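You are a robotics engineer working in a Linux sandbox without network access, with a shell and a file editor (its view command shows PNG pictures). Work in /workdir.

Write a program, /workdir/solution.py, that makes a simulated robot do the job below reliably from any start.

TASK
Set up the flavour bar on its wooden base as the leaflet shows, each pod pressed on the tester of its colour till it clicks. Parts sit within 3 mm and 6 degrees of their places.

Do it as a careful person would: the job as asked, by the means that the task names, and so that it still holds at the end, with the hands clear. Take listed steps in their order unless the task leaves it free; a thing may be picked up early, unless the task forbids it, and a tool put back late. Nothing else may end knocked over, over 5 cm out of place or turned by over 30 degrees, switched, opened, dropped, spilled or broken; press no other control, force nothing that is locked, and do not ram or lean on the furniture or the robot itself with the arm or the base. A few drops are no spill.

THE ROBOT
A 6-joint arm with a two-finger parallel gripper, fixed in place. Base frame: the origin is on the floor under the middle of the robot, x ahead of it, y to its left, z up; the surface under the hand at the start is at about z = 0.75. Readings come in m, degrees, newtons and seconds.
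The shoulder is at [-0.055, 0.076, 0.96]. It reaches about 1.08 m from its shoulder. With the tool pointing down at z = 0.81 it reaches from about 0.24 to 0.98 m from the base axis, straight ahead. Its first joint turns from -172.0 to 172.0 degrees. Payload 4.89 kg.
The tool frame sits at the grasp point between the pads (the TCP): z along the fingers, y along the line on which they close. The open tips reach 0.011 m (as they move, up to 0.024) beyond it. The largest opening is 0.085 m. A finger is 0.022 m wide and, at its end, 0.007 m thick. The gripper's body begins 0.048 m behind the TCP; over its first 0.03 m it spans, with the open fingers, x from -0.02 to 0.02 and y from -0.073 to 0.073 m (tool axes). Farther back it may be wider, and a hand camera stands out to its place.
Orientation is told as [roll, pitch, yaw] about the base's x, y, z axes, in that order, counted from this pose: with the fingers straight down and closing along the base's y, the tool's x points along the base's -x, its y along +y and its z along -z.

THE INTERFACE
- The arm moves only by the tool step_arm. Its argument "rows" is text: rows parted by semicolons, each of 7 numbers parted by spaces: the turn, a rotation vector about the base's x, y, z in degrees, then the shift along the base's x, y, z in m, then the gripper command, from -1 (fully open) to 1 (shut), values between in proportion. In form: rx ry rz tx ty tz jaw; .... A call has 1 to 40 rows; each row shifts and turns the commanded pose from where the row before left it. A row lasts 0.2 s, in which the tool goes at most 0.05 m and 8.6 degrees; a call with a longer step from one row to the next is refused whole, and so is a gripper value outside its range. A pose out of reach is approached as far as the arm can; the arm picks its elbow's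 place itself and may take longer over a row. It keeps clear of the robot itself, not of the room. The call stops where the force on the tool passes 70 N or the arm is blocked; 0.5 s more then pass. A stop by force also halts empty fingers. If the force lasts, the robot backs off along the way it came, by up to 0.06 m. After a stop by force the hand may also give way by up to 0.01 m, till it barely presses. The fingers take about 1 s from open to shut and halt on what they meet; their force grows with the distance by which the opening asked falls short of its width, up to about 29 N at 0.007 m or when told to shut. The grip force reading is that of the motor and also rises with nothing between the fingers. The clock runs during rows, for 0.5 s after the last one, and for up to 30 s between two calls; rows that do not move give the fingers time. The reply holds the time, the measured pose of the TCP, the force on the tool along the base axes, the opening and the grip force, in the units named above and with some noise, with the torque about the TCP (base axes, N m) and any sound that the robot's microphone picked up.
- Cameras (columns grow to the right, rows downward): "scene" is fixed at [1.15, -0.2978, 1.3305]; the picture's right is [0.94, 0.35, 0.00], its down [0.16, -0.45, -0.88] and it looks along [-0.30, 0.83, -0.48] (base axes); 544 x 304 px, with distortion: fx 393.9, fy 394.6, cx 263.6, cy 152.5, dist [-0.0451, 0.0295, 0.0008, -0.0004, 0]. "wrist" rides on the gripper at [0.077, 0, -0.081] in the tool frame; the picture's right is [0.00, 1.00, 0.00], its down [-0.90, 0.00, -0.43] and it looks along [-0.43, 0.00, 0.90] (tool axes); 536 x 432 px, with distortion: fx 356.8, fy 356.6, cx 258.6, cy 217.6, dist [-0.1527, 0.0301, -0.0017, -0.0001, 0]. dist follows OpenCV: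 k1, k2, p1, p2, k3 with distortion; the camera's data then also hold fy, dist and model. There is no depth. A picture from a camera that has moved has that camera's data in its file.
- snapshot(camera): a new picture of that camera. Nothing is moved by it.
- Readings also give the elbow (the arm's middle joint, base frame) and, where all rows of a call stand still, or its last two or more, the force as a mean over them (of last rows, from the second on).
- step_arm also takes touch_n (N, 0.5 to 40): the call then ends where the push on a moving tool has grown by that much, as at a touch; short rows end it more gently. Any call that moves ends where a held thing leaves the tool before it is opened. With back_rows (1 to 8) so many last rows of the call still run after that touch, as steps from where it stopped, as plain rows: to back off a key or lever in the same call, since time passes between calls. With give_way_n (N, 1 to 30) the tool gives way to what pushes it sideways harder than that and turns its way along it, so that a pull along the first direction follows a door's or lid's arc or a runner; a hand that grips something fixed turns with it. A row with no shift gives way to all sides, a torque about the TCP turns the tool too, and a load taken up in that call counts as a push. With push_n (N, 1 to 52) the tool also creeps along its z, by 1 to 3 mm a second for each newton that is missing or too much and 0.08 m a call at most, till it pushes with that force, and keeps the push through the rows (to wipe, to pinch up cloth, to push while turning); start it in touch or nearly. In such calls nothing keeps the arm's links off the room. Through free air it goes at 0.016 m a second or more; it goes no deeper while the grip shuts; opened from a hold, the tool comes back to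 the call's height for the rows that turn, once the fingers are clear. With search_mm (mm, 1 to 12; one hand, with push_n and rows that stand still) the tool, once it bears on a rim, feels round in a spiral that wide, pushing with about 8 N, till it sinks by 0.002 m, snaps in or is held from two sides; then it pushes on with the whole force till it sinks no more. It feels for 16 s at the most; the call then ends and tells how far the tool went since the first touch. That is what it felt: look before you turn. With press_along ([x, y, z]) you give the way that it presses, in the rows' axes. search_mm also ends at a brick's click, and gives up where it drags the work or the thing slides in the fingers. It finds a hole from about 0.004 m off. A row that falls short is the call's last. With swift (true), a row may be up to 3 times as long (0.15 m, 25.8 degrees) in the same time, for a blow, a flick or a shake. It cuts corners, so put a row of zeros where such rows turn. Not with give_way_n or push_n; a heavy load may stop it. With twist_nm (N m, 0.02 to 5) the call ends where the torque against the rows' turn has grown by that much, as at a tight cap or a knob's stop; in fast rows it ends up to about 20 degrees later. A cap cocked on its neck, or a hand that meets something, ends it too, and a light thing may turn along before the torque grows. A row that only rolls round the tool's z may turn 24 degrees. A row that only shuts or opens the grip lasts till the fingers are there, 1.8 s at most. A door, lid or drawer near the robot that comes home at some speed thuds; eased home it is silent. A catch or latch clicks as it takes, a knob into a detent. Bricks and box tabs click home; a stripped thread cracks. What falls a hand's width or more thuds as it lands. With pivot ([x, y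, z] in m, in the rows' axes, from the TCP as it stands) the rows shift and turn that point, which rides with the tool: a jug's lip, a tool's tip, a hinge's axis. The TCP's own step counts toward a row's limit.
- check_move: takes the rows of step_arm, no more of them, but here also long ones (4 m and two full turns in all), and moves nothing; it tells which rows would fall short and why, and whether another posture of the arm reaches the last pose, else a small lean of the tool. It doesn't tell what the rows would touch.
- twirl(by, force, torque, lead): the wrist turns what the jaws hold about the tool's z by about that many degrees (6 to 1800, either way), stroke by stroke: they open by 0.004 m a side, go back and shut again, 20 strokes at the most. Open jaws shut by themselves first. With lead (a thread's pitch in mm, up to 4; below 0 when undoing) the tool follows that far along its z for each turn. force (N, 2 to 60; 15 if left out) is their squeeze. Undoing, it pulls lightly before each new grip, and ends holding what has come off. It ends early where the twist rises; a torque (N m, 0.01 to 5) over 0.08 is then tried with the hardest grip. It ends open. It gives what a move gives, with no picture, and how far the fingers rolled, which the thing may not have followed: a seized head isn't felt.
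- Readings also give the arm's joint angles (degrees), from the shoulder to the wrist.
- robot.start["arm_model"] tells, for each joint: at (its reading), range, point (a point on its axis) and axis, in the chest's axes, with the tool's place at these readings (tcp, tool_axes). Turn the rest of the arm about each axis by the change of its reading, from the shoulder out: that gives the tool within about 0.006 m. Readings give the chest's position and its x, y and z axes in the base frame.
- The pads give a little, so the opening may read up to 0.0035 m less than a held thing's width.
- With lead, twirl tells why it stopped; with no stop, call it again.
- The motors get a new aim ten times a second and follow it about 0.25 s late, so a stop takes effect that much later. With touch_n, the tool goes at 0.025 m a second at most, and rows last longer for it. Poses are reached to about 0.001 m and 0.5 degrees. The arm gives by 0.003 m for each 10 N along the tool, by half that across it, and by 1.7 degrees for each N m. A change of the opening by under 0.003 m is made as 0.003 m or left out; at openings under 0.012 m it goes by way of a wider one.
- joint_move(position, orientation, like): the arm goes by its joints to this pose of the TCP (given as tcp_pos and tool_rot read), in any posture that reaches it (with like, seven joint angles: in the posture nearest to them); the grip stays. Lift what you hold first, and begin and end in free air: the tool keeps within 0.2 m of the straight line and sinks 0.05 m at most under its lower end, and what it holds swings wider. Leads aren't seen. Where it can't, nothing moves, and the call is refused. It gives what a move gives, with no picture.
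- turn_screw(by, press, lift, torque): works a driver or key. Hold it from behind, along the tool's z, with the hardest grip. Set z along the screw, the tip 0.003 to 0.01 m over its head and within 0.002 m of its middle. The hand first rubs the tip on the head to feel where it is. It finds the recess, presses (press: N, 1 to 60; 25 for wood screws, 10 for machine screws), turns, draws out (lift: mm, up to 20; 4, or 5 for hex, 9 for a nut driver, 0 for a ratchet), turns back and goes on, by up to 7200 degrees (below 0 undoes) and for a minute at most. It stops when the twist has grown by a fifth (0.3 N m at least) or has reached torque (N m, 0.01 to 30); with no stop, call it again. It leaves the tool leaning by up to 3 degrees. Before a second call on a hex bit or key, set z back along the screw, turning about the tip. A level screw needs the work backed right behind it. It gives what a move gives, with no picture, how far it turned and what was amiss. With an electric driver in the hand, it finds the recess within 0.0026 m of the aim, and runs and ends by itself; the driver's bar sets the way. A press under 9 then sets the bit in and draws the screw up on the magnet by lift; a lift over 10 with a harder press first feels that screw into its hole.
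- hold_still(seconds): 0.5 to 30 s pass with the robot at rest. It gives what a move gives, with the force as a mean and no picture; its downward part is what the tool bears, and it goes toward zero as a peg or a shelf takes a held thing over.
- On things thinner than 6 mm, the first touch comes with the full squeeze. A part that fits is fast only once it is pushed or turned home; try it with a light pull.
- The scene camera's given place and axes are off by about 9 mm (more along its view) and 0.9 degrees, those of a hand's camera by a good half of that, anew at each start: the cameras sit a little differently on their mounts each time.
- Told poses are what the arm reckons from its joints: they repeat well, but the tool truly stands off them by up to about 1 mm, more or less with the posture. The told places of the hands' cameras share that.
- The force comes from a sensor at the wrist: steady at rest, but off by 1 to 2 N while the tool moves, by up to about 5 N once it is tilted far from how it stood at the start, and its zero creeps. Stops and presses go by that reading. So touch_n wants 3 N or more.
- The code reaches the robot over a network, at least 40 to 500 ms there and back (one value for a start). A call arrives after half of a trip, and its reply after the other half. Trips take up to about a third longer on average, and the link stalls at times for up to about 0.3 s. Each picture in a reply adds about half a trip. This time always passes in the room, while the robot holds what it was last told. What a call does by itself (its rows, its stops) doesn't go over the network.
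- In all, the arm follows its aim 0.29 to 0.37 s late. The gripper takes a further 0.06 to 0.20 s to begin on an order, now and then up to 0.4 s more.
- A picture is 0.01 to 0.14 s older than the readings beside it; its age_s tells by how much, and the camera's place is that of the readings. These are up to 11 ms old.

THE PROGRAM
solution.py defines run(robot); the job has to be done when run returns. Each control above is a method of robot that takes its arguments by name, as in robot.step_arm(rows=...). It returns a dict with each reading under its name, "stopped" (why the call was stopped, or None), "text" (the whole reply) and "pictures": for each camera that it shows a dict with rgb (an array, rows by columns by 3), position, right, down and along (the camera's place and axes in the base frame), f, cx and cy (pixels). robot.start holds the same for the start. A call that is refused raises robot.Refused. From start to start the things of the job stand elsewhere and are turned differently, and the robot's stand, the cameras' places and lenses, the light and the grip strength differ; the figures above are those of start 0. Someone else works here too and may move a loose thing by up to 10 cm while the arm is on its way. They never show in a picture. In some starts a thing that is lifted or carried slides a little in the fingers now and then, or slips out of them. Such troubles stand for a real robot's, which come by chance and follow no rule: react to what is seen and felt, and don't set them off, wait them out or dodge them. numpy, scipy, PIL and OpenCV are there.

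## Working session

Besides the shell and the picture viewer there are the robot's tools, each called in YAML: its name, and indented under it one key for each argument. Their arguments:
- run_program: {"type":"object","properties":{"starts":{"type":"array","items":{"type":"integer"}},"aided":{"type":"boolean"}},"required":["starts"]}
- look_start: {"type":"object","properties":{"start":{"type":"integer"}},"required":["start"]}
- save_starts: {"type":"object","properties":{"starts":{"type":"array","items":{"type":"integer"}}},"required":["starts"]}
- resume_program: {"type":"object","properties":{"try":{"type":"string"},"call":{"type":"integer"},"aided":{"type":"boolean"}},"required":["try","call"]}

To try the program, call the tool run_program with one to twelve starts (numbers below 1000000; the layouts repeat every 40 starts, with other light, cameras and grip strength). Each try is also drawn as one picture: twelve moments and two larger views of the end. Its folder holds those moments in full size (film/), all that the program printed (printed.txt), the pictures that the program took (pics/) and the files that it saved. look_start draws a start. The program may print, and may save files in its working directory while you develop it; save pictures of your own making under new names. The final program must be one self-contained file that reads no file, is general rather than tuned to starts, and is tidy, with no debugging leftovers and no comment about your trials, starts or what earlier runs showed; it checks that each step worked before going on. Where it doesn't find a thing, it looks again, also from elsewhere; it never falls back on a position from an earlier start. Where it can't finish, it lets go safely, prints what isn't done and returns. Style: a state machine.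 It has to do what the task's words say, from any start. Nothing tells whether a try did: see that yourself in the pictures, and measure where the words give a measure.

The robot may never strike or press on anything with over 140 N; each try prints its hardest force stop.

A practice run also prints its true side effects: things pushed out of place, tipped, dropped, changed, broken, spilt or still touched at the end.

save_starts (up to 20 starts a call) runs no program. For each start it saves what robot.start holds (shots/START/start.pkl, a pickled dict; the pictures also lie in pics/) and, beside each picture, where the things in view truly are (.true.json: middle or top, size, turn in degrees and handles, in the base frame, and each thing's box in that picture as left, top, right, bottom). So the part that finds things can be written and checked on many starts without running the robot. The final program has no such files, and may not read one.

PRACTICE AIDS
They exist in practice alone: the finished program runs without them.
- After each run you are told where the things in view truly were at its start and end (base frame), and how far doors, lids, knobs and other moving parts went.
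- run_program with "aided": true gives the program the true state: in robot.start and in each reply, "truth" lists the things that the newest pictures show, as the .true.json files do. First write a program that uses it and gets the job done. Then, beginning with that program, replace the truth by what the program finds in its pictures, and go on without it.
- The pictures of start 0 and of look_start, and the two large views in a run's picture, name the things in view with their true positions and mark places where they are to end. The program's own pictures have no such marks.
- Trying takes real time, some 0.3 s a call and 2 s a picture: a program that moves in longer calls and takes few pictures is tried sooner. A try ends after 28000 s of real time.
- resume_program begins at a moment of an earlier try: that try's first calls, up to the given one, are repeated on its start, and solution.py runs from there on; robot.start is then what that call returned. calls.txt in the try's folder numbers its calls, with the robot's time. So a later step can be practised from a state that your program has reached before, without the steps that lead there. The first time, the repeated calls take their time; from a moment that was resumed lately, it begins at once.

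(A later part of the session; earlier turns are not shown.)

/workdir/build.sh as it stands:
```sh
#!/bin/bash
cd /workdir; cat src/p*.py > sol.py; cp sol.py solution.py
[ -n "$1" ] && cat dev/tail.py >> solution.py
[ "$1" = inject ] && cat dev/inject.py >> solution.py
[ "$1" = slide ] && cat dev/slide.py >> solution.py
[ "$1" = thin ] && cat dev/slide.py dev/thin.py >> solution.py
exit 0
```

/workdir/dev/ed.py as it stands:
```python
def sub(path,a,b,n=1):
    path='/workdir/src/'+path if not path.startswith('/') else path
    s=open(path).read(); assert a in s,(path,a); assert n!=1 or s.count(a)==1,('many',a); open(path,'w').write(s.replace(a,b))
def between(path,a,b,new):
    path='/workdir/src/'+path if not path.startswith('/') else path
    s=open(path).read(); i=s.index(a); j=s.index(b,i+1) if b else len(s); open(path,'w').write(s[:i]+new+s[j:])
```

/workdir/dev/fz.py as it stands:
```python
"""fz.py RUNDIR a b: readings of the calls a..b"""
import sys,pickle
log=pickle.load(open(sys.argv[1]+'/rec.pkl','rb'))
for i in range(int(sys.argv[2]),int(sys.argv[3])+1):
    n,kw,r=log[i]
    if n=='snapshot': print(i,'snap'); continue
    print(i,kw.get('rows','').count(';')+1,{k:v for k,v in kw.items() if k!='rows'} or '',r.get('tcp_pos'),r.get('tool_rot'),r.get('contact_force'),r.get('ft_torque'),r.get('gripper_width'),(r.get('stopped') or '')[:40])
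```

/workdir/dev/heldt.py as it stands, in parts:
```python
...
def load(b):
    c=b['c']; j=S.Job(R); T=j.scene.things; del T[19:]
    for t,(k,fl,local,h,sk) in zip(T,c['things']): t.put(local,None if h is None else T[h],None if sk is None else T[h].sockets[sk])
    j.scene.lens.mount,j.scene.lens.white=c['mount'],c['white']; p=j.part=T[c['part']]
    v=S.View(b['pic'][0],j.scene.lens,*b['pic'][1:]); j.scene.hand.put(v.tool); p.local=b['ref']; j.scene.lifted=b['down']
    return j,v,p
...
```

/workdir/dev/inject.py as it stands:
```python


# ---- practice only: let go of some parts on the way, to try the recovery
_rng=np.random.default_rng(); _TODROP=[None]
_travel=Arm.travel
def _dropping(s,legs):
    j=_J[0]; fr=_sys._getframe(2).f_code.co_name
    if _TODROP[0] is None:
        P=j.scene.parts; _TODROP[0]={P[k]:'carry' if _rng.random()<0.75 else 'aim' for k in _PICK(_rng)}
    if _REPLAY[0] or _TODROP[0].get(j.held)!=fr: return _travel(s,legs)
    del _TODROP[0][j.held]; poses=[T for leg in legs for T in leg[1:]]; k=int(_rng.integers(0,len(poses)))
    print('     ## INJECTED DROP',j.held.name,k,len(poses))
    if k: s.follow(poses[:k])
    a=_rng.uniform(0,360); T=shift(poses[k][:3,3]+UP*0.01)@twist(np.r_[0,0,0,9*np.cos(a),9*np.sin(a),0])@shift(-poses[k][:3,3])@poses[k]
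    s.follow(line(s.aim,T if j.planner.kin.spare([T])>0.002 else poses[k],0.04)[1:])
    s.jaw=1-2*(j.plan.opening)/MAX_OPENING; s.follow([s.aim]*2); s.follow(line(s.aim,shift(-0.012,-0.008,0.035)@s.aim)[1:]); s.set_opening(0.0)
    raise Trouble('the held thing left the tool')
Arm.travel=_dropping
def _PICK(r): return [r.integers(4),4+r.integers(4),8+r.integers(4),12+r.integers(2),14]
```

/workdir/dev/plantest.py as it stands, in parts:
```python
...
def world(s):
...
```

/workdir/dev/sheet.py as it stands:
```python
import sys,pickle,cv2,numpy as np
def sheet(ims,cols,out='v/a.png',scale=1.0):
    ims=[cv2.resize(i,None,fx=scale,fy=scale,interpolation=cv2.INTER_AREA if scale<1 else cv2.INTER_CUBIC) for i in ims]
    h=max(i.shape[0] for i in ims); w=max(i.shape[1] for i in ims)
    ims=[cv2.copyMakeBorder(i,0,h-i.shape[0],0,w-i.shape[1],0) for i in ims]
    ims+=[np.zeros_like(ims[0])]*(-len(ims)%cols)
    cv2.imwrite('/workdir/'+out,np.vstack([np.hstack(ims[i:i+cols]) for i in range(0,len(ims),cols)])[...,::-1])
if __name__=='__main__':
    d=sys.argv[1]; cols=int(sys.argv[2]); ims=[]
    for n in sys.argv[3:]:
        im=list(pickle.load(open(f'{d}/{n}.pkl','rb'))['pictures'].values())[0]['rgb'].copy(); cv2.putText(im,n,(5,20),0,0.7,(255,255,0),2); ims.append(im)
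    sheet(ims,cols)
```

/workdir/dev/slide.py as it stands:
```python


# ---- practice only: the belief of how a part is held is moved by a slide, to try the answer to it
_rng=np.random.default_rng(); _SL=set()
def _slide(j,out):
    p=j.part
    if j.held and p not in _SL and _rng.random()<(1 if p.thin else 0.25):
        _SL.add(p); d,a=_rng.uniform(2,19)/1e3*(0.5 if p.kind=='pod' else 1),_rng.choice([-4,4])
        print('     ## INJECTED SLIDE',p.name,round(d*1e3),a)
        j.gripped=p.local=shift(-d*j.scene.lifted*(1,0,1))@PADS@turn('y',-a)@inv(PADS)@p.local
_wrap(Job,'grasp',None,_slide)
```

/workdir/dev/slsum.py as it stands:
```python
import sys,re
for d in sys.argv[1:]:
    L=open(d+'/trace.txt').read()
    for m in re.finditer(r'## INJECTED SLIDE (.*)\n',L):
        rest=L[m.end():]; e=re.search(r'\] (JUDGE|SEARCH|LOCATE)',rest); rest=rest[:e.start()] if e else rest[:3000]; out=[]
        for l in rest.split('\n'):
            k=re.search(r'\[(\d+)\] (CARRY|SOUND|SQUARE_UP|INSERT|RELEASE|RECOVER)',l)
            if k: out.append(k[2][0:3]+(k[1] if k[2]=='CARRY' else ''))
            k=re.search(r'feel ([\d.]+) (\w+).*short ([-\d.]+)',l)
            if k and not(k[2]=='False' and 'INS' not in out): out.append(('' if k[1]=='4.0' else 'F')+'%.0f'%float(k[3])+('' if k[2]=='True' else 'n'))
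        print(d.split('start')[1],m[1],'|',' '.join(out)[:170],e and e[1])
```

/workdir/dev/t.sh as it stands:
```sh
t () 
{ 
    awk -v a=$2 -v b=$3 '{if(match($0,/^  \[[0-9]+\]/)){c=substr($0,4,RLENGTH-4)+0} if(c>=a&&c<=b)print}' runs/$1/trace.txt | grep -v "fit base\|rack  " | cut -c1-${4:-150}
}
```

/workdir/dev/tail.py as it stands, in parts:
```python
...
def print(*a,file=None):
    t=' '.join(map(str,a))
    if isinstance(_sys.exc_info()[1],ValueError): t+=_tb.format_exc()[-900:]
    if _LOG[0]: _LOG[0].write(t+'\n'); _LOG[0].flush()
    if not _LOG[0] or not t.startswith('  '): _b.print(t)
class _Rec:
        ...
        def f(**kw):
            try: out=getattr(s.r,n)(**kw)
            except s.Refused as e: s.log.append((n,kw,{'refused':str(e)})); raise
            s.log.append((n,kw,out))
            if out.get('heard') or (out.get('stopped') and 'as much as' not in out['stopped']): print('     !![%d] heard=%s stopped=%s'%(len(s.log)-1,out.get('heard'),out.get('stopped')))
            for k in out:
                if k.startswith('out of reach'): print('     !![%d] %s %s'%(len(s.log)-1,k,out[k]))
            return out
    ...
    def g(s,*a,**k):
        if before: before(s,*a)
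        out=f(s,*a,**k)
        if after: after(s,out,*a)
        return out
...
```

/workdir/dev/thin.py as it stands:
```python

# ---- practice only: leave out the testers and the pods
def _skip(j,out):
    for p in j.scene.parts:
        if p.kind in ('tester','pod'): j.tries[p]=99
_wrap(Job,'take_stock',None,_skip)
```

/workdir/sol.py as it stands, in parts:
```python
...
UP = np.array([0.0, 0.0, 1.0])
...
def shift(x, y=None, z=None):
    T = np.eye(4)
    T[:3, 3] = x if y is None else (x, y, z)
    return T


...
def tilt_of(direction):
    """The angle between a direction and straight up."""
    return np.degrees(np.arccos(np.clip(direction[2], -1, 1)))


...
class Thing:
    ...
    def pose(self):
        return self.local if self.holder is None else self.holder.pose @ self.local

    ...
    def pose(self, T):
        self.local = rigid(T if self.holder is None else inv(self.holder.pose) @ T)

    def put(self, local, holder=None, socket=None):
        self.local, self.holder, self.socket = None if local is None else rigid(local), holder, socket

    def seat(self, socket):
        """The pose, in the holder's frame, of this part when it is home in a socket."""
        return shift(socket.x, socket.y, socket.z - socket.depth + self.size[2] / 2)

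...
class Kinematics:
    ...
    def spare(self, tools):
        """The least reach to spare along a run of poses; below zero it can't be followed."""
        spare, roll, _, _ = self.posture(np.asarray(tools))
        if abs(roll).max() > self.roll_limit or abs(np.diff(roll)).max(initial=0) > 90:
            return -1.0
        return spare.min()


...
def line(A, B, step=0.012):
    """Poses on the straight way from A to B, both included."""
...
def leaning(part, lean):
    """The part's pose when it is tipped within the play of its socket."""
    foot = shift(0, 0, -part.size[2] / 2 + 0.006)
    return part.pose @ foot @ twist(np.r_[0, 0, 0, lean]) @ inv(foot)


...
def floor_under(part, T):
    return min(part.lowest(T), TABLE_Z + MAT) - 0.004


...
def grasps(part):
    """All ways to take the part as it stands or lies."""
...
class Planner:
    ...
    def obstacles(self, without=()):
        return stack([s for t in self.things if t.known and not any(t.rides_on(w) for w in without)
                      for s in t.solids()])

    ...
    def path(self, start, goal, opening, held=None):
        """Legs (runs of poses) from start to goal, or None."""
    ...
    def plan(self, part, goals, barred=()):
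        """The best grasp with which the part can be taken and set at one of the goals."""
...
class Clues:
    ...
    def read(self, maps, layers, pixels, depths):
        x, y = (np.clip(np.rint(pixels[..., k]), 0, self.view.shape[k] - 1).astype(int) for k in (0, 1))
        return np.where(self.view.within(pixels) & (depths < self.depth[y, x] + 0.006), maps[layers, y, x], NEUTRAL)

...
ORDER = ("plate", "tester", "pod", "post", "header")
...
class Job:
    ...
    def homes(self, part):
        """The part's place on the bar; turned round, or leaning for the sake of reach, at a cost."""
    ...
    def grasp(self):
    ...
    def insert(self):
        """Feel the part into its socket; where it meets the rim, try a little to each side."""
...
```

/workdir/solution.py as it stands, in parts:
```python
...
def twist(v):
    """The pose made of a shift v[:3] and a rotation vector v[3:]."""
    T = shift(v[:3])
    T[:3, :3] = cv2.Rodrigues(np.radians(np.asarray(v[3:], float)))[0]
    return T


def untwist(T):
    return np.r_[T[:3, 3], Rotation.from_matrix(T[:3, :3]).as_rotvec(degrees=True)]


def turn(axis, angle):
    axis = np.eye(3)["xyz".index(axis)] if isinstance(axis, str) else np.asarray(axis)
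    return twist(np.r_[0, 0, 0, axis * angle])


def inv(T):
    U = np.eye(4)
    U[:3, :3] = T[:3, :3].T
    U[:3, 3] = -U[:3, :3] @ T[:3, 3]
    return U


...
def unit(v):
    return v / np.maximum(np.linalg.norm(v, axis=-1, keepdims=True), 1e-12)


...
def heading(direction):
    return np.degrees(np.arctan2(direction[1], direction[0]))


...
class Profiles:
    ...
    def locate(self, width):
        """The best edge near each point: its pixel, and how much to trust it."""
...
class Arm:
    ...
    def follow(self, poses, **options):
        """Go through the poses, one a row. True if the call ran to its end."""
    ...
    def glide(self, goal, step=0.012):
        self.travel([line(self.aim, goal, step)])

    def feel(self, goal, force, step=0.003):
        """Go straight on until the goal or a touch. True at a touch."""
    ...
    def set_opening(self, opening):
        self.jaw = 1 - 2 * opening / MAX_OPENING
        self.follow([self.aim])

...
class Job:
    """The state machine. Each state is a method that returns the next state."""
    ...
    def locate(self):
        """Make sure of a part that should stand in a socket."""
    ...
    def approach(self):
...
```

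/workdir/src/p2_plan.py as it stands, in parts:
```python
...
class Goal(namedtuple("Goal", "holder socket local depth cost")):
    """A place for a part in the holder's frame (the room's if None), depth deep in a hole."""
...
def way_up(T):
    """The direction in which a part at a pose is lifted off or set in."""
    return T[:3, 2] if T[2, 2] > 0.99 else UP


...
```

```bash
cd /workdir && . dev/t.sh; export OMP_NUM_THREADS=1; for s in 21 25; do grep -n "LOCATE vanilla plate" runs/021_start$s/trace.txt | head -1; awk '/LOCATE vanilla plate/{f++} f==1' runs/021_start$s/trace.txt | head -24 | grep -v "fit van" | cut -c1-140; done; python3 dev/slsum.py runs/021_* | cut -c1-190
```

```text
109:  [89] LOCATE vanilla plate
  [89] LOCATE vanilla plate
       fit plate rack     0.86 n272 [-0.4 -0.1  0.7 -0.   0.  -0. ]
  [91] CHOOSE_GRASP vanilla plate
       plan cost 1.5 w4 open16 tilt 0/0 lean 4.0 at [11.9  0.  26.5] goal base 
  [91] APPROACH vanilla plate
       fit plate rack     0.93 n136 [ 0.3  0.3  0.2 -0.  -0.  -0.1]
  [94] GRASP vanilla plate
       feel 5.0 False left 0.6  F [-0.1, -0.4, 0.4]
       grip 4.0
     ## INJECTED SLIDE vanilla plate 5 -4
  [98] CARRY vanilla plate
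  [100] SET_DOWN vanilla plate
vanilla plate: the hand has met something on its way
  [103] RECOVER vanilla plate
     !![103] heard=thud, thud stopped=None
  [104] CARRY vanilla plate
109:  [91] LOCATE vanilla plate
  [91] LOCATE vanilla plate
       fit plate rack     0.92 n272 [-0.  -1.   0.4 -0.   0.   0.1]
  [93] CHOOSE_GRASP vanilla plate
       plan cost 3.0 w4 open16 tilt 0/0 lean 4.0 at [11.9  0.  26.5] goal base 
  [93] APPROACH vanilla plate
       fit plate rack     0.77 n172 [-0.9  0.2  0.1  0.  -0.  -0. ]
  [96] GRASP vanilla plate
       feel 5.0 False left 0.5  F [0.3, -0.2, 0.2]
       grip 4.0
     ## INJECTED SLIDE vanilla plate 12 4
  [100] CARRY vanilla plate
       fit base           0.11 n147 [-0.  -4.  -0.   0.   0.  -0.5]
       fit base           0.05 n193 [-0.2  2.5 -0.   0.   0.   0.8]
       discover base True [772.8 520.3 776.8]
       fit base           0.82 n210 [-0.  0. -0.  0. -0. -0.]
vanilla plate: the base has been moved
0 tobacco plate 7 4 | CAR26 SQU 15 15 INS 8 8 9 13 8 2 REL JUDGE
0 menthol plate 13 4 | CAR71 SQU 15 15 INS 9 5 F1 REL JUDGE
0 vanilla plate 5 -4 | CAR103 SQU 13 11 INS 1 REL JUDGE
0 cherry plate 18 -4 | CAR133 SQU 20 17 INS 12 12 4 F4 F3 REL JUDGE
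0 post 2 4 | CAR190 INS 20 20 20 20 20 20 20 20 20 20 20 REC CAR229 30n INS 7 F7 F7 REL LOCATE
0 header 6 -4 | CAR308 SQU -97 -97 INS 26 F-4n REC CAR327 51n SQU -95 -95 INS -6n REC CAR345 51n SQU -93 -93 INS -6n REC CAR363 REC CAR366 REC CAR369 REC 52 REC SEARCH
21 tobacco plate 7 4 | CAR26 SQU 14 14 INS 9 9 10 10 13 6 F1 REL JUDGE
21 menthol plate 13 -4 | CAR70 SQU 12 12 INS 1 REL JUDGE
21 vanilla plate 5 -4 | CAR98 REC CAR104 SQU 20 20 INS 3 F3 F3 REL JUDGE
25 tobacco plate 13 -4 | CAR26 SQU 13 13 INS 10 10 10 11 13 11 1 REL JUDGE
25 menthol plate 3 -4 | CAR72 SQU 13 12 INS 1 REL JUDGE
25 vanilla plate 12 4 | CAR100 REC CAR105 SQU 16 17 INS 3 F3 REL JUDGE
3 tobacco plate 8 -4 | CAR26 SQU 18 18 INS 10 10 10 13 13 10 1 REL JUDGE
3 menthol plate 15 -4 | CAR72 SQU 19 19 INS 11 11 11 11 11 11 11 13 13 13 11 REC CAR120 23n SQU 15 15 INS 11 11 11 13 11 11 10 13 13 11 12 REC CAR168 23n SQU 16 16 INS 11 11 10 13 11 11 10 1
3 vanilla plate 18 -4 | CAR245 SQU 14 14 INS 10 10 1 REL JUDGE
3 cherry plate 2 -4 | CAR279 REC SEARCH
3 header 6 -4 | CAR468 INS 42 SQU -82 -91 INS 1 REL JUDGE
36 tobacco plate 18 -4 | CAR26 SQU 22 20 INS 1 REL JUDGE
36 menthol plate 3 4 | CAR56 SQU 14 14 INS 10 10 10 10 13 0 REL JUDGE
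36 vanilla plate 8 -4 | CAR99 SQU 12 12 INS 11 11 2 REL JUDGE
36 cherry plate 19 -4 | CAR133 SQU 13 13 INS 1 REL JUDGE
36 header 12 4 | CAR199 INS 42 SQU -86 -90 INS 2 REL JUDGE
50 tobacco plate 11 4 | CAR26 SQU 12 12 INS 10 1 REL JUDGE
50 menthol plate 15 4 | CAR57 SQU 16 16 INS 8 8 8 8 13 1 REL JUDGE
50 vanilla plate 18 -4 | CAR102 SQU 13 12 INS 12 11 1 REL JUDGE
50 cherry plate 3 -4 | CAR138 REC SEARCH
50 header 11 -4 | CAR259 INS 44 SQU -87 -92 INS 1 REL JUDGE
54 tobacco plate 5 -4 | CAR26 SQU 14 13 INS 1 REL JUDGE
54 menthol plate 15 -4 | CAR54 SQU 15 12 INS 1 REL JUDGE
54 vanilla plate 8 4 | CAR82 SQU -5 -6 INS 13 13 13 13 13 13 13 13 13 13 13 REC CAR132 22n SQU 10 10 INS 1 REL JUDGE
54 cherry plate 10 -4 | CAR160 SQU 13 13 INS 11 10 8 13 1 REL JUDGE
54 header 8 4 | CAR238 SQU -89 -91 INS 1 REL JUDGE
8 tobacco plate 11 -4 | CAR26 SQU 17 17 INS 9 11 1 REL JUDGE
8 menthol plate 6 4 | CAR60 SQU 14 14 INS 1 REL JUDGE
8 vanilla plate 12 4 | CAR88 SQU 12 12 INS 10 10 11 10 13 1 REL JUDGE
8 cherry plate 18 4 | CAR131 SQU 13 13 INS 11 1 REL JUDGE
8 header 9 4 | CAR200 INS 32 F-6n REC CAR210 -92n REC SEARCH
```

```bash
cd /workdir && export OMP_NUM_THREADS=1; python3 dev/fz.py runs/021_start21 94 103 | cut -c1-150; python3 dev/fz.py runs/021_start25 97 101| cut -c1-150; python3 - <<'E'
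import sys,pickle,cv2,numpy as np
sys.path.insert(0,'/workdir/dev')
from sheet import sheet
ims=[]
for r,cs in (('021_start21',(93,99,101)),('021_start25',(95,101,103))):
    log=pickle.load(open('runs/'+r+'/rec.pkl','rb'))
    for c in cs:
        i=next(i for i in range(c,len(log)) if log[i][0]=='snapshot'); im=log[i][2]['pictures']['wrist']['rgb'].copy(); im=(255*(im/255.)**0.75).astype(np.uint8)
        cv2.putText(im,str(i),(3,16),0,0.55,(255,0,0),2); ims.append(im)
sheet(ims,3)
E
```

```text
94 2  [0.9591, 0.1832, 0.8401] [3.9, -0.1, -48.8] [0.0, -0.2, 0.1] [0.02, 0.04, 0.0] 0.0158 
95 11 {'touch_n': 5.0} [0.959, 0.1827, 0.8065] [4.2, 0.3, -48.8] [-0.1, -0.4, 0.4] [0.07, 0.0, 0.01] 0.0158 
96 1  [0.9591, 0.1829, 0.8067] [4.1, 0.3, -48.8] [1.8, 0.6, 0.9] [0.02, 0.06, 0.0] 0.004 
97 6  [0.9575, 0.1813, 0.8334] [4.0, 0.4, -48.8] [-0.4, 1.0, -3.9] [0.14, 0.12, 0.02] 0.004 
98 30  [0.7939, 0.5201, 0.9038] [1.0, -3.5, 128.4] [-2.4, -7.9, -2.8] [-0.41, 0.04, -0.64] 0.0053 
99 snap
100 15  [0.5834, 0.35, 1.0511] [-1.1, 9.9, 31.7] [-0.1, -0.4, -6.3] [-0.12, -0.31, 0.02] 0.0043 
101 snap
102 6  [0.6912, 0.2354, 0.9663] [0.6, 8.3, 32.6] [1.6, 4.9, 28.1] [0.72, 0.13, 0.02] 0.0053 
103 5  [0.6887, 0.234, 1.0004] [-0.3, 9.6, 32.4] [0.0, -0.4, 0.5] [0.06, 0.01, 0.0] 0.004 
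97 12 {'touch_n': 5.0} [0.9663, 0.1928, 0.8067] [-4.7, 0.4, 135.9] [0.3, -0.2, 0.2] [0.05, 0.0, 0.02] 0.0161 
98 1  [0.966, 0.1926, 0.8069] [-4.2, 0.8, 135.7] [-0.8, -1.5, 0.2] [0.0, 0.1, -0.12] 0.004 
99 6  [0.9648, 0.192, 0.8332] [-4.4, 0.4, 136.0] [-0.1, 1.9, -4.0] [0.16, 0.05, 0.0] 0.004 
100 21  [0.7353, 0.5068, 0.8973] [-0.4, 3.3, 18.1] [4.8, -4.8, -3.8] [-0.13, -0.37, -0.72] 0.01 
101 snap
```

View /workdir/v/a.png

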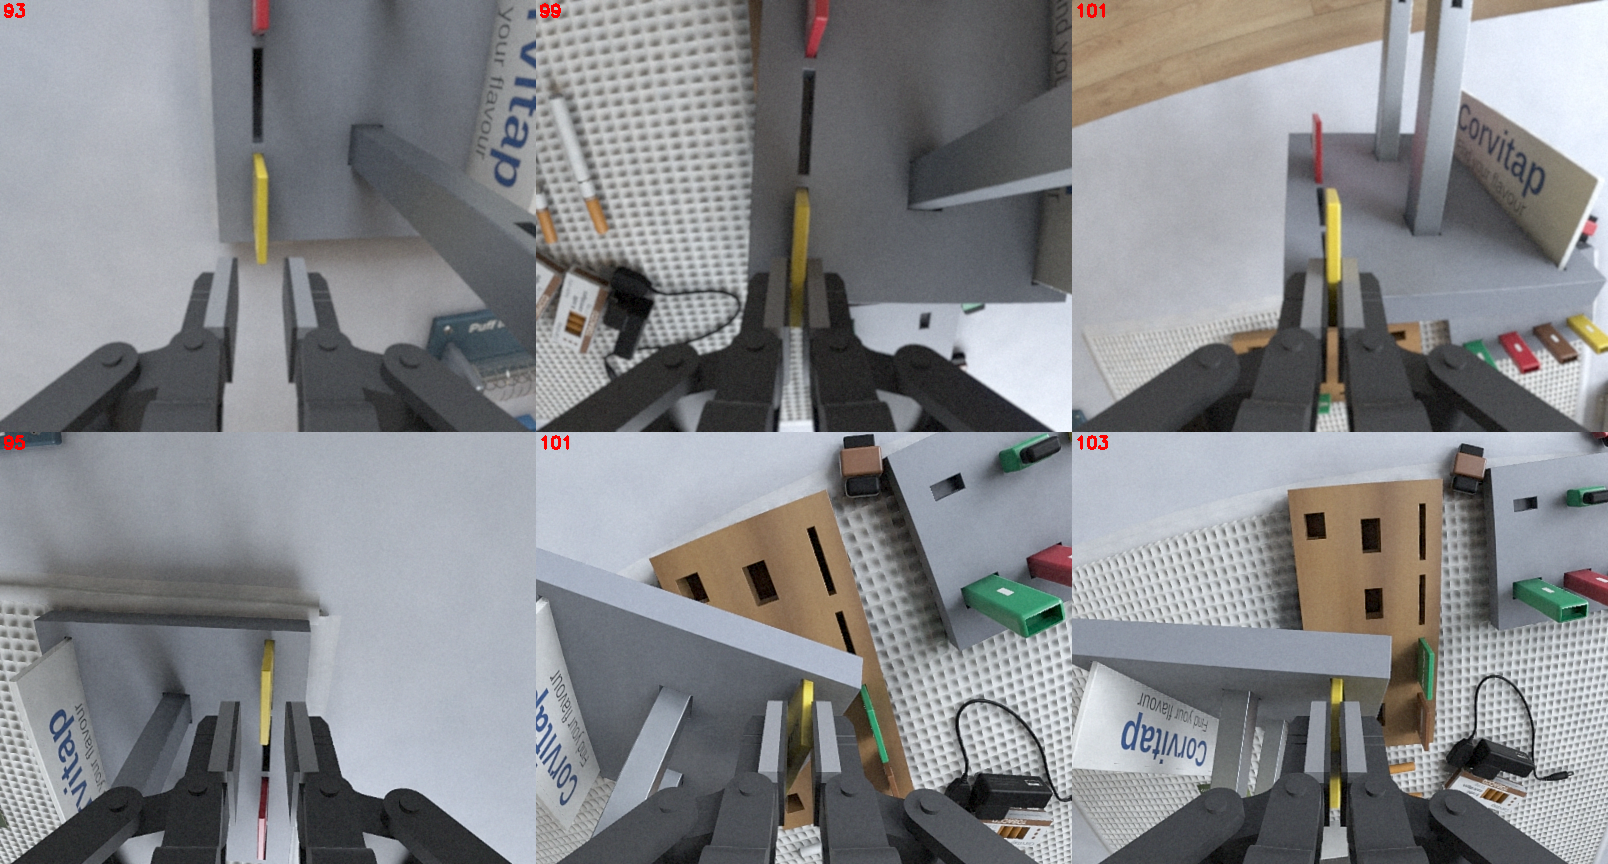

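```bash
cd /workdir && export OMP_NUM_THREADS=1; cat dev/plantest.py; cat > /tmp/lift.py <<'E'
import sys,re,pickle,glob,collections,numpy as np
rows=collections.defaultdict(list)
for d in sorted(glob.glob('/workdir/runs/019_*')+glob.glob('/workdir/runs/02[01]_*')):
    L=open(d+'/trace.txt').read(); log=pickle.load(open(d+'/rec.pkl','rb'))
    for m in re.finditer(r'plan cost \S+ w(\d+) open\d+ tilt (\d+)/\d+ lean (\S+) at[^\n]*\n(?:       [^\n]*\n)*  \[(\d+)\] GRASP ([a-z ]+)\n(?:     [^\n]*\n)*  \[(\d+)\] CARRY',L):
        a,b=int(m[4]),int(m[6]); f0=np.array(log[a+1][2]['contact_force']); f00=np.array(log[a][2]['contact_force']); f1=np.array(log[b-1][2]['contact_force'])
        rows[m[5].split()[-1],abs(float(m[3]))].append((f1[2]-f00[2],d[-11:],a))
for k in sorted(rows):
    v=np.array([r[0] for r in rows[k]]); print(k,len(v),'mean %.1f sd %.1f min %.1f'%(v.mean(),v.std(),v.min()),[(round(r[0],1),r[1],r[2]) for r in rows[k] if r[0]<-1.8])
E
python3 /tmp/lift.py
```

```text
import sys;sys.path.insert(0,'/workdir')
from sol import *
import json,pickle,time
class R:
    def __init__(s,n): s.start=pickle.load(open(f'/workdir/shots/{n}/start.pkl','rb'))
def world(s):
    j=Job(R(s)); sc=j.scene
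    t=json.load(open(f'/workdir/shots/{s}/pics/000_scene.true.json'))['things']; T={x['name']:x for x in t}
    P=lambda n,z=None:shift(*T[n]['centre'][:2],T[n]['centre'][2] if z is None else z)@turn('z',T[n]['yaw'])
    A,B=sc.racks; sc.base.put(P('flavour bar base',0.776))
    A.put(P('cherry tester',0.771)@shift(-0.023,-0.03,0)); B.put(P('header board',0.771)@shift(0,-0.058,0))
    del sc.things[19:]
    def st(p,h,k): sk=[x for x in h.sockets if x.kind==p.kind][k]; p.put(p.seat(sk),h,sk)
    for k,p in enumerate(sc.parts):
        if p.kind=='plate': st(p,B,'mctv'.index(p.name[0]))
        elif p.kind=='tester': st(p,A,'vtcm'.index(p.name[0]))
        elif p.kind=='post': st(p,B,k-12)
        elif p.kind=='header': st(p,B,0)
        elif p.name in T:
            if T[p.name]['tilt']==0: st(p,A,int(round(apply(inv(A.pose),T[p.name]['centre'])[0]/0.046+1.5)))
            else: p.put(P(p.name)@turn('x',T[p.name]['tilt']))
    return j
def carry(j,p,out):
    pl=j.planner; sc=j.scene; j.part=p; c=sc.base.pose[:3,3]*(1,1,0); spot=c-0.24*unit(c)+UP*TABLE_Z; tag=''
    for n in range(4):
        r=pl.plan(p,j.homes(p)+j.rack_stops(p))
        if p.socket is None and r is None: r=pl.plan(p,j.other_stops(p,spot))
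        if r is None:
            if p.socket is None:
                d=pl.drags(p); tag+='DRAG '
                if d: p.pose=shift(d[0])@p.pose; continue
            tag+='FAIL'; break
        T=leaning(p,r.grasp.lean); tool=T@r.grasp.local; d=p.socket.depth if p.socket else 0; G=r.goal.pose
        a=shift(T[:3,2]*(d+HOVER+0.004) if d else UP*0.015)@tool; sc.hand.put(a); p.put(inv(r.grasp.local),sc.hand)
        path=pl.path(a,shift(way_up(G)*(r.goal.depth+HOVER))@G@r.grasp.local,r.grasp.width,p)
        p.put(*((r.goal.local,r.goal.holder,r.goal.socket) if r.goal.socket else (G,))); home=j.at_home(p)
        if r.cost>2.5 or path is None or not home or tag: tag+='%d/%d%s%s%s(%.0f) '%(tilt_of(-tool[:3,2]),tilt_of(-(G@r.grasp.local)[:3,2]),'' if home else 'R' if r.goal.socket else 'E' if r.goal.depth else 'T','F' if home and r.goal.local[0,0]<0 and p.kind not in('pod','post') else '','NOPATH' if path is None else '',r.cost)
        if home: break
    else: tag+='LOOP'
    h,sk=j.places[p]; p.put(p.seat(sk),h,sk)
    if tag: out.append(p.name[0]+p.kind[:3]+':'+tag)
if __name__=='__main__':
  for s in map(int,sys.argv[1:]):
    j=world(s); out=[]; t0=time.time()
    for p in sorted(j.scene.parts,key=lambda p:(ORDER.index(p.kind),p.socket is None)):
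        if p.known: carry(j,p,out)
    print(s,'%.0fs'%(time.time()-t0),'|'.join(out),flush=True)
```

```bash
cd /workdir && export OMP_NUM_THREADS=1; sed -i 's|at\[^\\n\]\*\\n(?:       |at[^\\n]*\\n[^\\n]*APPROACH[^\\n]*\\n(?:       |' /tmp/lift.py; python3 /tmp/lift.py; cat > dev/leantest.py <<'E'
import sys; sys.path[:0]=['/workdir','/workdir/dev']
from plantest import *
import sol
g0=sol.grasps
for s in map(int,sys.argv[1:]):
    j=world(s); out=[]
    for p in sorted(j.scene.parts,key=lambda p:(ORDER.index(p.kind),p.socket is None)):
        if not p.known: continue
        if p.socket is not None:
            sol.grasps=g0; j.part=p; r=j.planner.plan(p,j.homes(p)); l=max(map(abs,r.grasp.lean)) if r else 9
            if l>2:
                t='%s%s %.0f(%.1f)'%(p.name[0],p.kind[:3],l,r.cost if r else -1)
                for m in (2,0):
                    sol.grasps=lambda q:[g for g in g0(q) if max(map(abs,g.lean))<=m]; r=j.planner.plan(p,j.homes(p)); t+=' %d:%s'%(m,'%.1f'%r.cost if r else 'NO')
                out.append(t)
        h,sk=j.places[p]; p.put(p.seat(sk),h,sk)
    print(s,' | '.join(out),flush=True)
E
(python3 dev/leantest.py $(seq 0 19) > /tmp/l1 & python3 dev/leantest.py $(seq 20 39) > /tmp/l2; wait); cat /tmp/l1 /tmp/l2 | awk 'NF>1'
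```

```text
('header', 0.0) 28 mean -0.8 sd 0.5 min -2.2 [(np.float64(-2.2), '020_start16', 407)]
('header', 4.0) 6 mean -0.8 sd 0.3 min -1.2 []
('plate', 0.0) 116 mean -0.7 sd 0.4 min -2.2 [(np.float64(-2.2), '/021_start3', 22)]
('plate', 2.0) 1 mean -0.5 sd 0.0 min -0.5 []
('plate', 4.0) 5 mean -2.9 sd 2.0 min -5.3 [(np.float64(-4.0), '021_start21', 94), (np.float64(-4.2), '021_start25', 96), (np.float64(-5.3), '021_start50', 98)]
('pod', 0.0) 104 mean -0.8 sd 0.4 min -1.8 []
('post', 0.0) 52 mean -1.1 sd 0.4 min -2.0 [(np.float64(-2.0), '/020_start8', 374)]
('post', 2.0) 1 mean -0.9 sd 0.0 min -0.9 []
('tester', 0.0) 75 mean -0.9 sd 0.4 min -2.2 [(np.float64(-2.2), '020_start16', 141), (np.float64(-2.1), '020_start16', 160)]
0 ppos 4(2.8) 2:3.1 0:3.3 | hhea 4(4.2) 2:NO 0:NO
6 hhea 4(4.7) 2:4.8 0:5.3
8 hhea 4(2.7) 2:3.6 0:NO
15 hhea 4(2.8) 2:3.2 0:4.3
19 hhea 4(1.5) 2:1.7 0:3.8
21 vpla 4(1.5) 2:2.0 0:8.2 | hhea 4(4.2) 2:6.7 0:9.5
25 vpla 4(2.8) 2:NO 0:NO | hhea 4(7.5) 2:NO 0:NO
27 hhea 4(1.6) 2:1.7 0:2.7
29 hhea 4(2.2) 2:2.3 0:2.3
31 vpla 4(2.8) 2:8.5 0:8.5 | hhea 4(6.4) 2:7.5 0:NO
32 hhea 4(1.8) 2:1.9 0:2.8
33 hhea 4(4.7) 2:5.0 0:5.2
36 hhea 4(3.7) 2:5.3 0:5.3
```

```bash
cd /workdir && export OMP_NUM_THREADS=1; cat > /tmp/g.py <<'E'
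import sys; sys.path[:0]=['/workdir','/workdir/dev']
from plantest import *
import sol
for s in (21,25,31,10):
    j=world(s); P=j.scene.parts
    for p in P[:2]: h,sk=j.places[p]; p.put(p.seat(sk),h,sk)
    p=P[2]; pl=j.planner; ob=pl.obstacles([p]); rows=[]
    for g in sol.grasps(p):
        T=leaning(p,g.lean); tool=T@g.local
        if pl.kin.spare([tool])<-0.02: continue
        sp=[pl.kin.spare([shift(T[:3,2]*h)@tool]) for h in (0,0.028,0.044)]
        gap=pl.gap(line(tool,shift(UP*0.044)@tool),0.0125,ob,floor=floor_under(p,T))
        if gap>0: rows.append((max(map(abs,g.lean)),round(sp[0]*1e3,1),round(sp[1]*1e3,1),round(sp[2]*1e3,1),round(gap*1e3,1),round(tilt_of(-(p.pose@g.local)[:3,2])),round(g.local[0,3]*1e3)))
    for l in (0,2,4): print(s,l,[tuple(map(float,r[1:])) for r in sorted([r for r in rows if r[0]==l],key=lambda r:-r[3])[:4:2]])
E
python3 /tmp/g.py; python3 dev/fz.py runs/021_start50 98 103 | cut -c1-150; head -5 runs/021_start21/calls.txt | cut -c1-150; sed -n 95,99p runs/021_start21/calls.txt | cut -c1-200
```

```text
21 0 [(28.1, 28.1, 28.1, 1.9, 50.0, -16.0), (4.6, 1.1, -1.4, 1.0, 0.0, 6.0)]
21 2 [(30.3, 30.3, 30.3, 1.9, 50.0, -16.0), (13.6, 11.0, 9.1, 1.0, 0.0, 6.0)]
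21 4 [(32.5, 32.6, 32.6, 1.5, 50.0, -16.0), (22.5, 20.8, 19.4, 1.0, 0.0, 6.0)]
25 0 [(33.0, 33.0, 33.0, 1.9, 50.0, -16.0), (-4.0, -7.5, -9.9, 1.0, 0.0, 6.0)]
25 2 [(35.6, 35.6, 35.7, 1.9, 50.0, -16.0), (4.7, 2.1, 0.2, 1.0, 0.0, 6.0)]
25 4 [(38.2, 38.3, 38.3, 1.5, 50.0, -16.0), (13.3, 11.6, 10.1, 1.0, 0.0, 6.0)]
31 0 [(33.0, 33.0, 33.0, 1.9, 50.0, -16.0), (-4.2, -7.7, -10.1, 1.0, 0.0, 6.0)]
31 2 [(35.6, 35.6, 35.7, 1.9, 50.0, -16.0), (4.5, 1.8, -0.1, 1.0, 0.0, 6.0)]
31 4 [(38.2, 38.3, 38.3, 1.5, 50.0, -16.0), (13.0, 11.3, 9.9, 1.0, 0.0, 6.0)]
10 0 [(40.0, 40.0, 40.0, 1.9, 50.0, -16.0), (8.5, 5.0, 2.5, 1.0, 0.0, 6.0)]
10 2 [(43.0, 43.1, 43.1, 1.9, 50.0, -16.0), (16.7, 14.0, 12.0, 1.0, 0.0, 6.0)]
10 4 [(46.1, 46.2, 46.3, 1.5, 50.0, -16.0), (24.9, 23.0, 21.5, 1.0, 0.0, 6.0)]
98 2  [0.9666, 0.1211, 0.8388] [3.8, -0.1, -44.4] [-0.5, 0.1, 0.5] [-0.02, -0.08, -0.01] 0.0158 
99 11 {'touch_n': 5.0} [0.967, 0.1207, 0.8057] [4.0, 0.0, -44.6] [-0.7, 0.5, 0.2] [-0.08, -0.09, -0.01] 0.0158 
100 1  [0.9671, 0.1209, 0.8059] [3.9, 0.0, -44.8] [0.4, 1.2, 0.6] [-0.11, -0.06, -0.13] 0.004 
101 6  [0.9656, 0.1198, 0.8325] [3.9, 0.2, -44.6] [-0.9, 2.3, -4.8] [0.01, 0.1, 0.0] 0.004 
102 14  [0.69, 0.2951, 0.8873] [0.9, -3.3, -76.2] [0.5, -0.2, -0.6] [0.03, 0.06, -0.01] 0.004 
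103 snap
1 2.7 s step_arm
2 2.8 s snapshot
3 7.7 s step_arm
4 7.7 s snapshot
5 11.6 s step_arm
95 150.1 s step_arm
96 151.3 s step_arm
97 153.2 s step_arm
98 160.1 s step_arm
99 160.3 s snapshot
```

```bash
cd /workdir && export OMP_NUM_THREADS=1; python3 - <<'E'
import sys; sys.path.insert(0,'dev')
from ed import *
between('p2_plan.py','def leaning(part, lean):','def lies_flat','''def upright(part, lean=(0, 0, 0)):
    """The pose of a part stood upright in its socket, or tipped within the socket's play."""
    foot = shift(0, 0, 0.006 - part.size[2] / 2)
    spot = shift((part.local @ foot)[:3, 3]) @ turn("z", heading(part.local[:3, 0]))
    return part.holder.pose @ spot @ twist(np.r_[0, 0, 0, lean]) @ inv(foot)


def leaning(part, lean):
    """The pose in which a part is taken."""
    return upright(part, lean) if any(lean) else part.pose


''')
E
./build.sh debug; cat > dev/wedge.py <<'E'

# ---- practice only: lift the far plate again and again
_g0=grasps
def _trial(j,L,how):
    global grasps
    arm=j.arm; p=j.part=j.scene.parts[2]; j.locate()
    def gs(q):
        out=[g._replace(lean=tuple(np.array(g.lean)*L/4)) for g in _g0(q) if max(map(abs,g.lean))==4]; return out
    grasps=gs; j.plan=j.planner.plan(p,j.homes(p))
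    if j.plan is None: print('no plan',L); return
    j.approach(); g=j.plan.grasp; tool=leaning(p,g.lean)@g.local; axis=way_up(tool@inv(g.local)); top=arm.aim
    arm.glide(shift(UP*0.033)@tool); arm.feel(tool,5); f0=np.array(arm.reply['contact_force']); arm.set_opening(0); f1=np.array(arm.reply['contact_force']); a=arm.aim
    up=shift(axis*0.028)@a; n=tool[:3,1]
    if how=='still': arm.follow([arm.aim]*4,give_way_n=1.0); arm.aim=arm.pose; up=shift(axis*0.028)@arm.aim
    f2=np.array(arm.reply['contact_force'])
    if how=='give': arm.follow(line(arm.aim,up,0.003)[1:],give_way_n=1.5); arm.aim=arm.pose
    else: arm.follow(line(arm.aim,up,0.003 if how=='slow' else 0.006)[1:])
    f3=np.array(arm.reply['contact_force'])
    print('lean',L,how,'side %.1f %.1f'%((f1-f0)@n,(f2-f0)@n),'lift %.1f'%(f3-f0)[2],'off',untwist(inv(up)@arm.pose)*_K,'WEDGED'*int((f3-f0)[2]<-2.5))
    if (f3-f0)[2]<-2.5: arm.glide(a,0.004); arm.set_opening(j.plan.opening); arm.glide(top); return
    p.put(inv(g.local),j.scene.hand); j.goal=Goal(j.scene.racks[1],_SK[0],p.seat(_SK[0])@turn('z',0),0.013,0)
    arm.glide(shift(axis*0.02)@a)
    for dy in (0,1,-1):
        arm.feel(shift(n*dy*0.001+axis*0.004)@a,4)
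        if axis@(arm.pose[:3,3]-a[:3,3])<0.008: break
        arm.glide(shift(axis*0.02)@a)
    arm.set_opening(j.plan.opening); p.put(p.seat(_SK[0]),j.scene.racks[1],_SK[0]); arm.glide(top)
_SK=[None]
def _np(j):
    _SK[0]=j.scene.parts[2].socket
    for k in range(3):
        for L,how in ((4,'plain'),(3,'plain'),(4,'give'),(4,'still'),(2.5,'plain'),(4,'slow'),(3,'give')):
            try: _trial(j,L,how)
            except Trouble as e: print('trouble',e); return None
Job.next_part=_np
E
cat dev/wedge.py >> solution.py
```

```text
(no output)
```

run_program:
  starts: [21,25,50]
  aided: true

```text
start 21: the program ran to its end; ended at 45 s after 26 calls; force stops 0; side effects: plate vanilla is still touched; picture: runs/022_start21/film.png
truly, at the start (base frame, m): flavour bar base middle [0.789, 0.469, 0.765], turned 130.0 degrees; tobacco plate middle [0.923, 0.228, 0.78], turned -49.0 degrees; tobacco tester middle [0.605, 0.671, 0.796], turned -45.0 degrees; menthol plate middle [0.863, 0.297, 0.78], turned -49.0 degrees; menthol tester middle [0.67, 0.606, 0.796], turned -45.0 degrees; vanilla plate middle [0.954, 0.194, 0.78], turned -49.0 degrees; vanilla tester middle [0.572, 0.703, 0.796], turned -45.0 degrees; cherry plate middle [0.893, 0.263, 0.78], turned -49.0 degrees; cherry tester middle [0.638, 0.638, 0.796], turned -45.0 degrees; grooved post middle [0.917, 0.313, 0.834], turned -49.0 degrees; grooved post middle [0.976, 0.245, 0.834], turned -49.0 degrees; header board middle [0.991, 0.318, 0.788], turned -49.0 degrees; tobacco pod middle [0.531, 0.589, 0.756], turned 45.0 degrees; menthol pod middle [0.594, 0.521, 0.756], turned -120.0 degrees; vanilla pod middle [0.558, 0.623, 0.781], turned -45.0 degrees; cherry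 pod middle [0.473, 0.636, 0.756], turned 103.0 degrees
truly, at the end (base frame, m): flavour bar base middle [0.789, 0.469, 0.765], turned 130.0 degrees; tobacco plate middle [0.924, 0.224, 0.78], turned -49.0 degrees; tobacco tester middle [0.605, 0.671, 0.796], turned -45.0 degrees; menthol plate middle [0.863, 0.294, 0.78], turned -49.0 degrees; menthol tester middle [0.67, 0.606, 0.796], turned -45.0 degrees; vanilla plate middle [0.952, 0.192, 0.793], turned -48.0 degrees; vanilla tester middle [0.572, 0.703, 0.796], turned -45.0 degrees; cherry plate middle [0.893, 0.259, 0.78], turned -49.0 degrees; cherry tester middle [0.638, 0.638, 0.796], turned -45.0 degrees; grooved post middle [0.924, 0.302, 0.835], turned -49.0 degrees; grooved post middle [0.975, 0.243, 0.835], turned -49.0 degrees; header board middle [0.991, 0.314, 0.788], turned -49.0 degrees; tobacco pod middle [0.531, 0.589, 0.756], turned 45.0 degrees; menthol pod middle [0.594, 0.521, 0.756], turned -120.0 degrees; vanilla pod middle [0.558, 0.623, 0.781], turned -45.0 degrees; cherry pod middle [0.473, 0.636, 0.756], turned 103.0 degrees
lean 4 plain side 2.1 2.1 lift -4.2 off [ 0.3  0.2  1.9  0.1  0.  -0. ] WEDGED
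trouble the hand has met something on its way
Not done: tobacco plate, menthol plate, vanilla plate, cherry plate, tobacco tester, menthol tester, vanilla tester, cherry tester, tobacco pod, menthol pod, vanilla pod, cherry pod, post, post, header
calls 27 pics 10 cpu 5 clock 45.3

start 25: the program ran to its end; ended at 121 s after 59 calls; force stops 0; side effects: plate vanilla is still touched; picture: runs/022_start25/film.png
truly, at the start (base frame, m): flavour bar base middle [0.781, 0.483, 0.765], turned -161.0 degrees; tobacco plate middle [0.928, 0.235, 0.78], turned -45.0 degrees; tobacco tester middle [0.605, 0.671, 0.796], turned -45.0 degrees; menthol plate middle [0.863, 0.3, 0.78], turned -45.0 degrees; menthol tester middle [0.67, 0.606, 0.796], turned -45.0 degrees; vanilla plate middle [0.96, 0.203, 0.78], turned -45.0 degrees; vanilla tester middle [0.572, 0.703, 0.796], turned -45.0 degrees; cherry plate middle [0.895, 0.268, 0.78], turned -45.0 degrees; cherry tester middle [0.638, 0.638, 0.796], turned -45.0 degrees; grooved post middle [0.916, 0.319, 0.834], turned -45.0 degrees; grooved post middle [0.979, 0.256, 0.834], turned -45.0 degrees; header board middle [0.989, 0.329, 0.788], turned -45.0 degrees; tobacco pod middle [0.628, 0.508, 0.759], turned 115.0 degrees; menthol pod middle [0.59, 0.591, 0.781], turned -45.0 degrees; vanilla pod middle [0.558, 0.623, 0.781], turned -45.0 degrees; cherry pod middle [0.527, 0.579, 0.756], turned 168.0 degrees
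truly, at the end (base frame, m): flavour bar base middle [0.781, 0.483, 0.765], turned -161.0 degrees; tobacco plate middle [0.93, 0.231, 0.78], turned -44.0 degrees; tobacco tester middle [0.605, 0.671, 0.796], turned -45.0 degrees; menthol plate middle [0.863, 0.295, 0.78], turned -44.0 degrees; menthol tester middle [0.67, 0.606, 0.796], turned -45.0 degrees; vanilla plate middle [0.961, 0.201, 0.793], turned -43.0 degrees; vanilla tester middle [0.572, 0.703, 0.796], turned -45.0 degrees; cherry plate middle [0.896, 0.263, 0.78], turned -44.0 degrees; cherry tester middle [0.638, 0.638, 0.796], turned -45.0 degrees; grooved post middle [0.923, 0.308, 0.835], turned -44.0 degrees; grooved post middle [0.974, 0.259, 0.835], turned -44.0 degrees; header board middle [0.989, 0.326, 0.788], turned -44.0 degrees; tobacco pod middle [0.628, 0.508, 0.759], turned 115.0 degrees; menthol pod middle [0.59, 0.591, 0.781], turned -45.0 degrees; vanilla pod middle [0.558, 0.623, 0.781], turned -45.0 degrees; cherry pod middle [0.527, 0.579, 0.756], turned 168.0 degrees
lean 4 plain side -0.8 -0.8 lift -0.1 off [ 1.   0.  -0.1 -0.2 -0.1  0. ] 
no plan 3
lean 4 give side -0.9 -0.9 lift -0.7 off [-0.4 -1.1  0.3  0.4  0.4 -1.6] 
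lean 4 still side -1.1 1.6 lift -4.5 off [ 0.7  0.   0.3  0.1 -0.1 -0.4] WEDGED
trouble the hand has met something on its way
Not done: tobacco plate, menthol plate, vanilla plate, cherry plate, tobacco tester, menthol tester, vanilla tester, cherry tester, tobacco pod, menthol pod, vanilla pod, cherry pod, post, post, header
calls 60 pics 15 cpu 6 clock 121.2

start 50: the program ran to its end; ended at 138 s after 70 calls; force stops 0; side effects: plate vanilla is still touched; picture: runs/022_start50/film.png
truly, at the start (base frame, m): flavour bar base middle [0.72, 0.344, 0.764], turned -76.0 degrees; tobacco plate middle [0.928, 0.164, 0.78], turned -45.0 degrees; tobacco tester middle [0.605, 0.6, 0.796], turned -45.0 degrees; menthol plate middle [0.863, 0.229, 0.78], turned -45.0 degrees; menthol tester middle [0.67, 0.535, 0.796], turned -45.0 degrees; vanilla plate middle [0.96, 0.132, 0.78], turned -45.0 degrees; vanilla tester middle [0.573, 0.632, 0.796], turned -45.0 degrees; cherry plate middle [0.895, 0.197, 0.78], turned -45.0 degrees; cherry tester middle [0.638, 0.567, 0.796], turned -45.0 degrees; grooved post middle [0.916, 0.249, 0.834], turned -45.0 degrees; grooved post middle [0.979, 0.185, 0.834], turned -45.0 degrees; header board middle [0.989, 0.258, 0.788], turned -45.0 degrees; tobacco pod middle [0.623, 0.487, 0.781], turned -45.0 degrees; menthol pod middle [0.534, 0.507, 0.756], turned 140.0 degrees; vanilla pod middle [0.558, 0.552, 0.781], turned -45.0 degrees; cherry pod middle [0.729, 0.551, 0.759], turned 26.0 degrees
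truly, at the end (base frame, m): flavour bar base middle [0.72, 0.344, 0.764], turned -76.0 degrees; tobacco plate middle [0.928, 0.158, 0.78], turned -44.0 degrees; tobacco tester middle [0.605, 0.6, 0.796], turned -45.0 degrees; menthol plate middle [0.862, 0.222, 0.78], turned -44.0 degrees; menthol tester middle [0.67, 0.535, 0.796], turned -45.0 degrees; vanilla plate middle [0.959, 0.127, 0.793], turned -44.0 degrees; cherry plate middle [0.895, 0.19, 0.78], turned -44.0 degrees; cherry tester middle [0.638, 0.567, 0.796], turned -45.0 degrees; grooved post middle [0.979, 0.18, 0.835], turned -44.0 degrees; header board middle [0.989, 0.255, 0.788], turned -44.0 degrees; tobacco pod middle [0.623, 0.487, 0.781], turned -45.0 degrees; menthol pod middle [0.534, 0.507, 0.756], turned 140.0 degrees; cherry pod middle [0.729, 0.551, 0.759], turned 26.0 degrees; sign holder middle [0.95, 0.214, 0.762], turned -44.0 degrees; puff tester's pump knob middle [1.174, 0.128, 0.782], slid to -0.0 (shut 0.0, open 0.078); blister cover middle [1.054, 0.475, 0.76], turned to -0.0 degrees (shut 0.0, open 120.0)
truly, parts that move: puff tester's pump knob slides from 0 (shut) to 78 (open) mm: -0 at the start, -0 to -0 on the way, -0 at the end; blister cover turns from 0 (shut) to 120 (open) degrees: -0 at the start, -0 to -0 on the way, -0 at the end
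lean 4 plain side 2.8 2.8 lift -0.8 off [-0.7  0.3 -0.5 -0.4 -0.1 -0.1] 
lean 3 plain side 0.3 0.3 lift -0.9 off [-0.1  0.4  0.8 -0.2  0.   0.1] 
lean 4 give side 2.0 2.0 lift -1.5 off [ 0.3  1.5  0.4  0.4 -0.2  0.2] 
lean 4 still side 0.6 0.8 lift -4.6 off [-0.2 -0.2  1.2 -0.   0.2 -0.2] WEDGED
trouble the hand has met something on its way
Not done: tobacco plate, menthol plate, vanilla plate, cherry plate, tobacco tester, menthol tester, vanilla tester, cherry tester, tobacco pod, menthol pod, vanilla pod, cherry pod, post, post, header
calls 71 pics 16 cpu 7 clock 138.2
```

```bash
cd /workdir && ./build.sh debug; cat > dev/wedge.py <<'E'

# ---- practice only: lift the far plate a little, again and again
_g0=grasps; _rg=np.random.default_rng(); _RES={}
def _trial(j,L,how):
    global grasps
    arm=j.arm; p=j.part=j.scene.parts[2]
    if j.plan is None:
        j.locate(); grasps=lambda q:[g for g in _g0(q) if max(map(abs,g.lean))==4]; j.plan=j.planner.plan(p,j.homes(p))
    try: j.approach()
    except Trouble: j.locate(); j.approach()
    g=j.plan.grasp; tool=leaning(p,tuple(np.array(g.lean)*L/4))@g.local; axis=way_up(tool@inv(g.local)); top=arm.aim
    arm.glide(shift(UP*0.033)@tool); arm.feel(tool,5); f0=np.array(arm.reply['contact_force']); arm.set_opening(0); f1=np.array(arm.reply['contact_force']); a=arm.aim
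    up=shift(axis*0.008)@a; n=unit(tool[:3,1]*np.sign(tool[:3,1]@tool[:3,3]))
    if how=='give': arm.follow(line(arm.aim,up,0.003)[1:],give_way_n=1.5); arm.aim=arm.pose
    else: arm.follow(line(arm.aim,up,0.002 if how=='slow' else 0.006)[1:])
    f3=np.array(arm.reply['contact_force'])
    print('   lean',L,how,'side %.1f'%((f1-f0)@n),'lift %.1f'%(f3-f0)[2],'off',untwist(inv(up)@arm.pose)*_K)
    _RES.setdefault((L,how),[]).append(round(float((f3-f0)[2]),1))
    arm.follow(line(arm.aim,a,0.003)[1:]); arm.set_opening(j.plan.opening); arm.glide(top)
def _np(j):
    try:
        for k in range(4):
            for L,how in ((4,'plain'),(3,'plain'),(4,'give'),(2.3,'plain'),(3,'slow'),(3,'give')): _trial(j,L,how)
    except Trouble as e: print('trouble',e)
    for k in sorted(_RES): print(k,_RES[k])
    j.done=set(j.scene.parts)
Job.next_part=_np
E
cat dev/wedge.py >> solution.py
```

```text
(no output)
```

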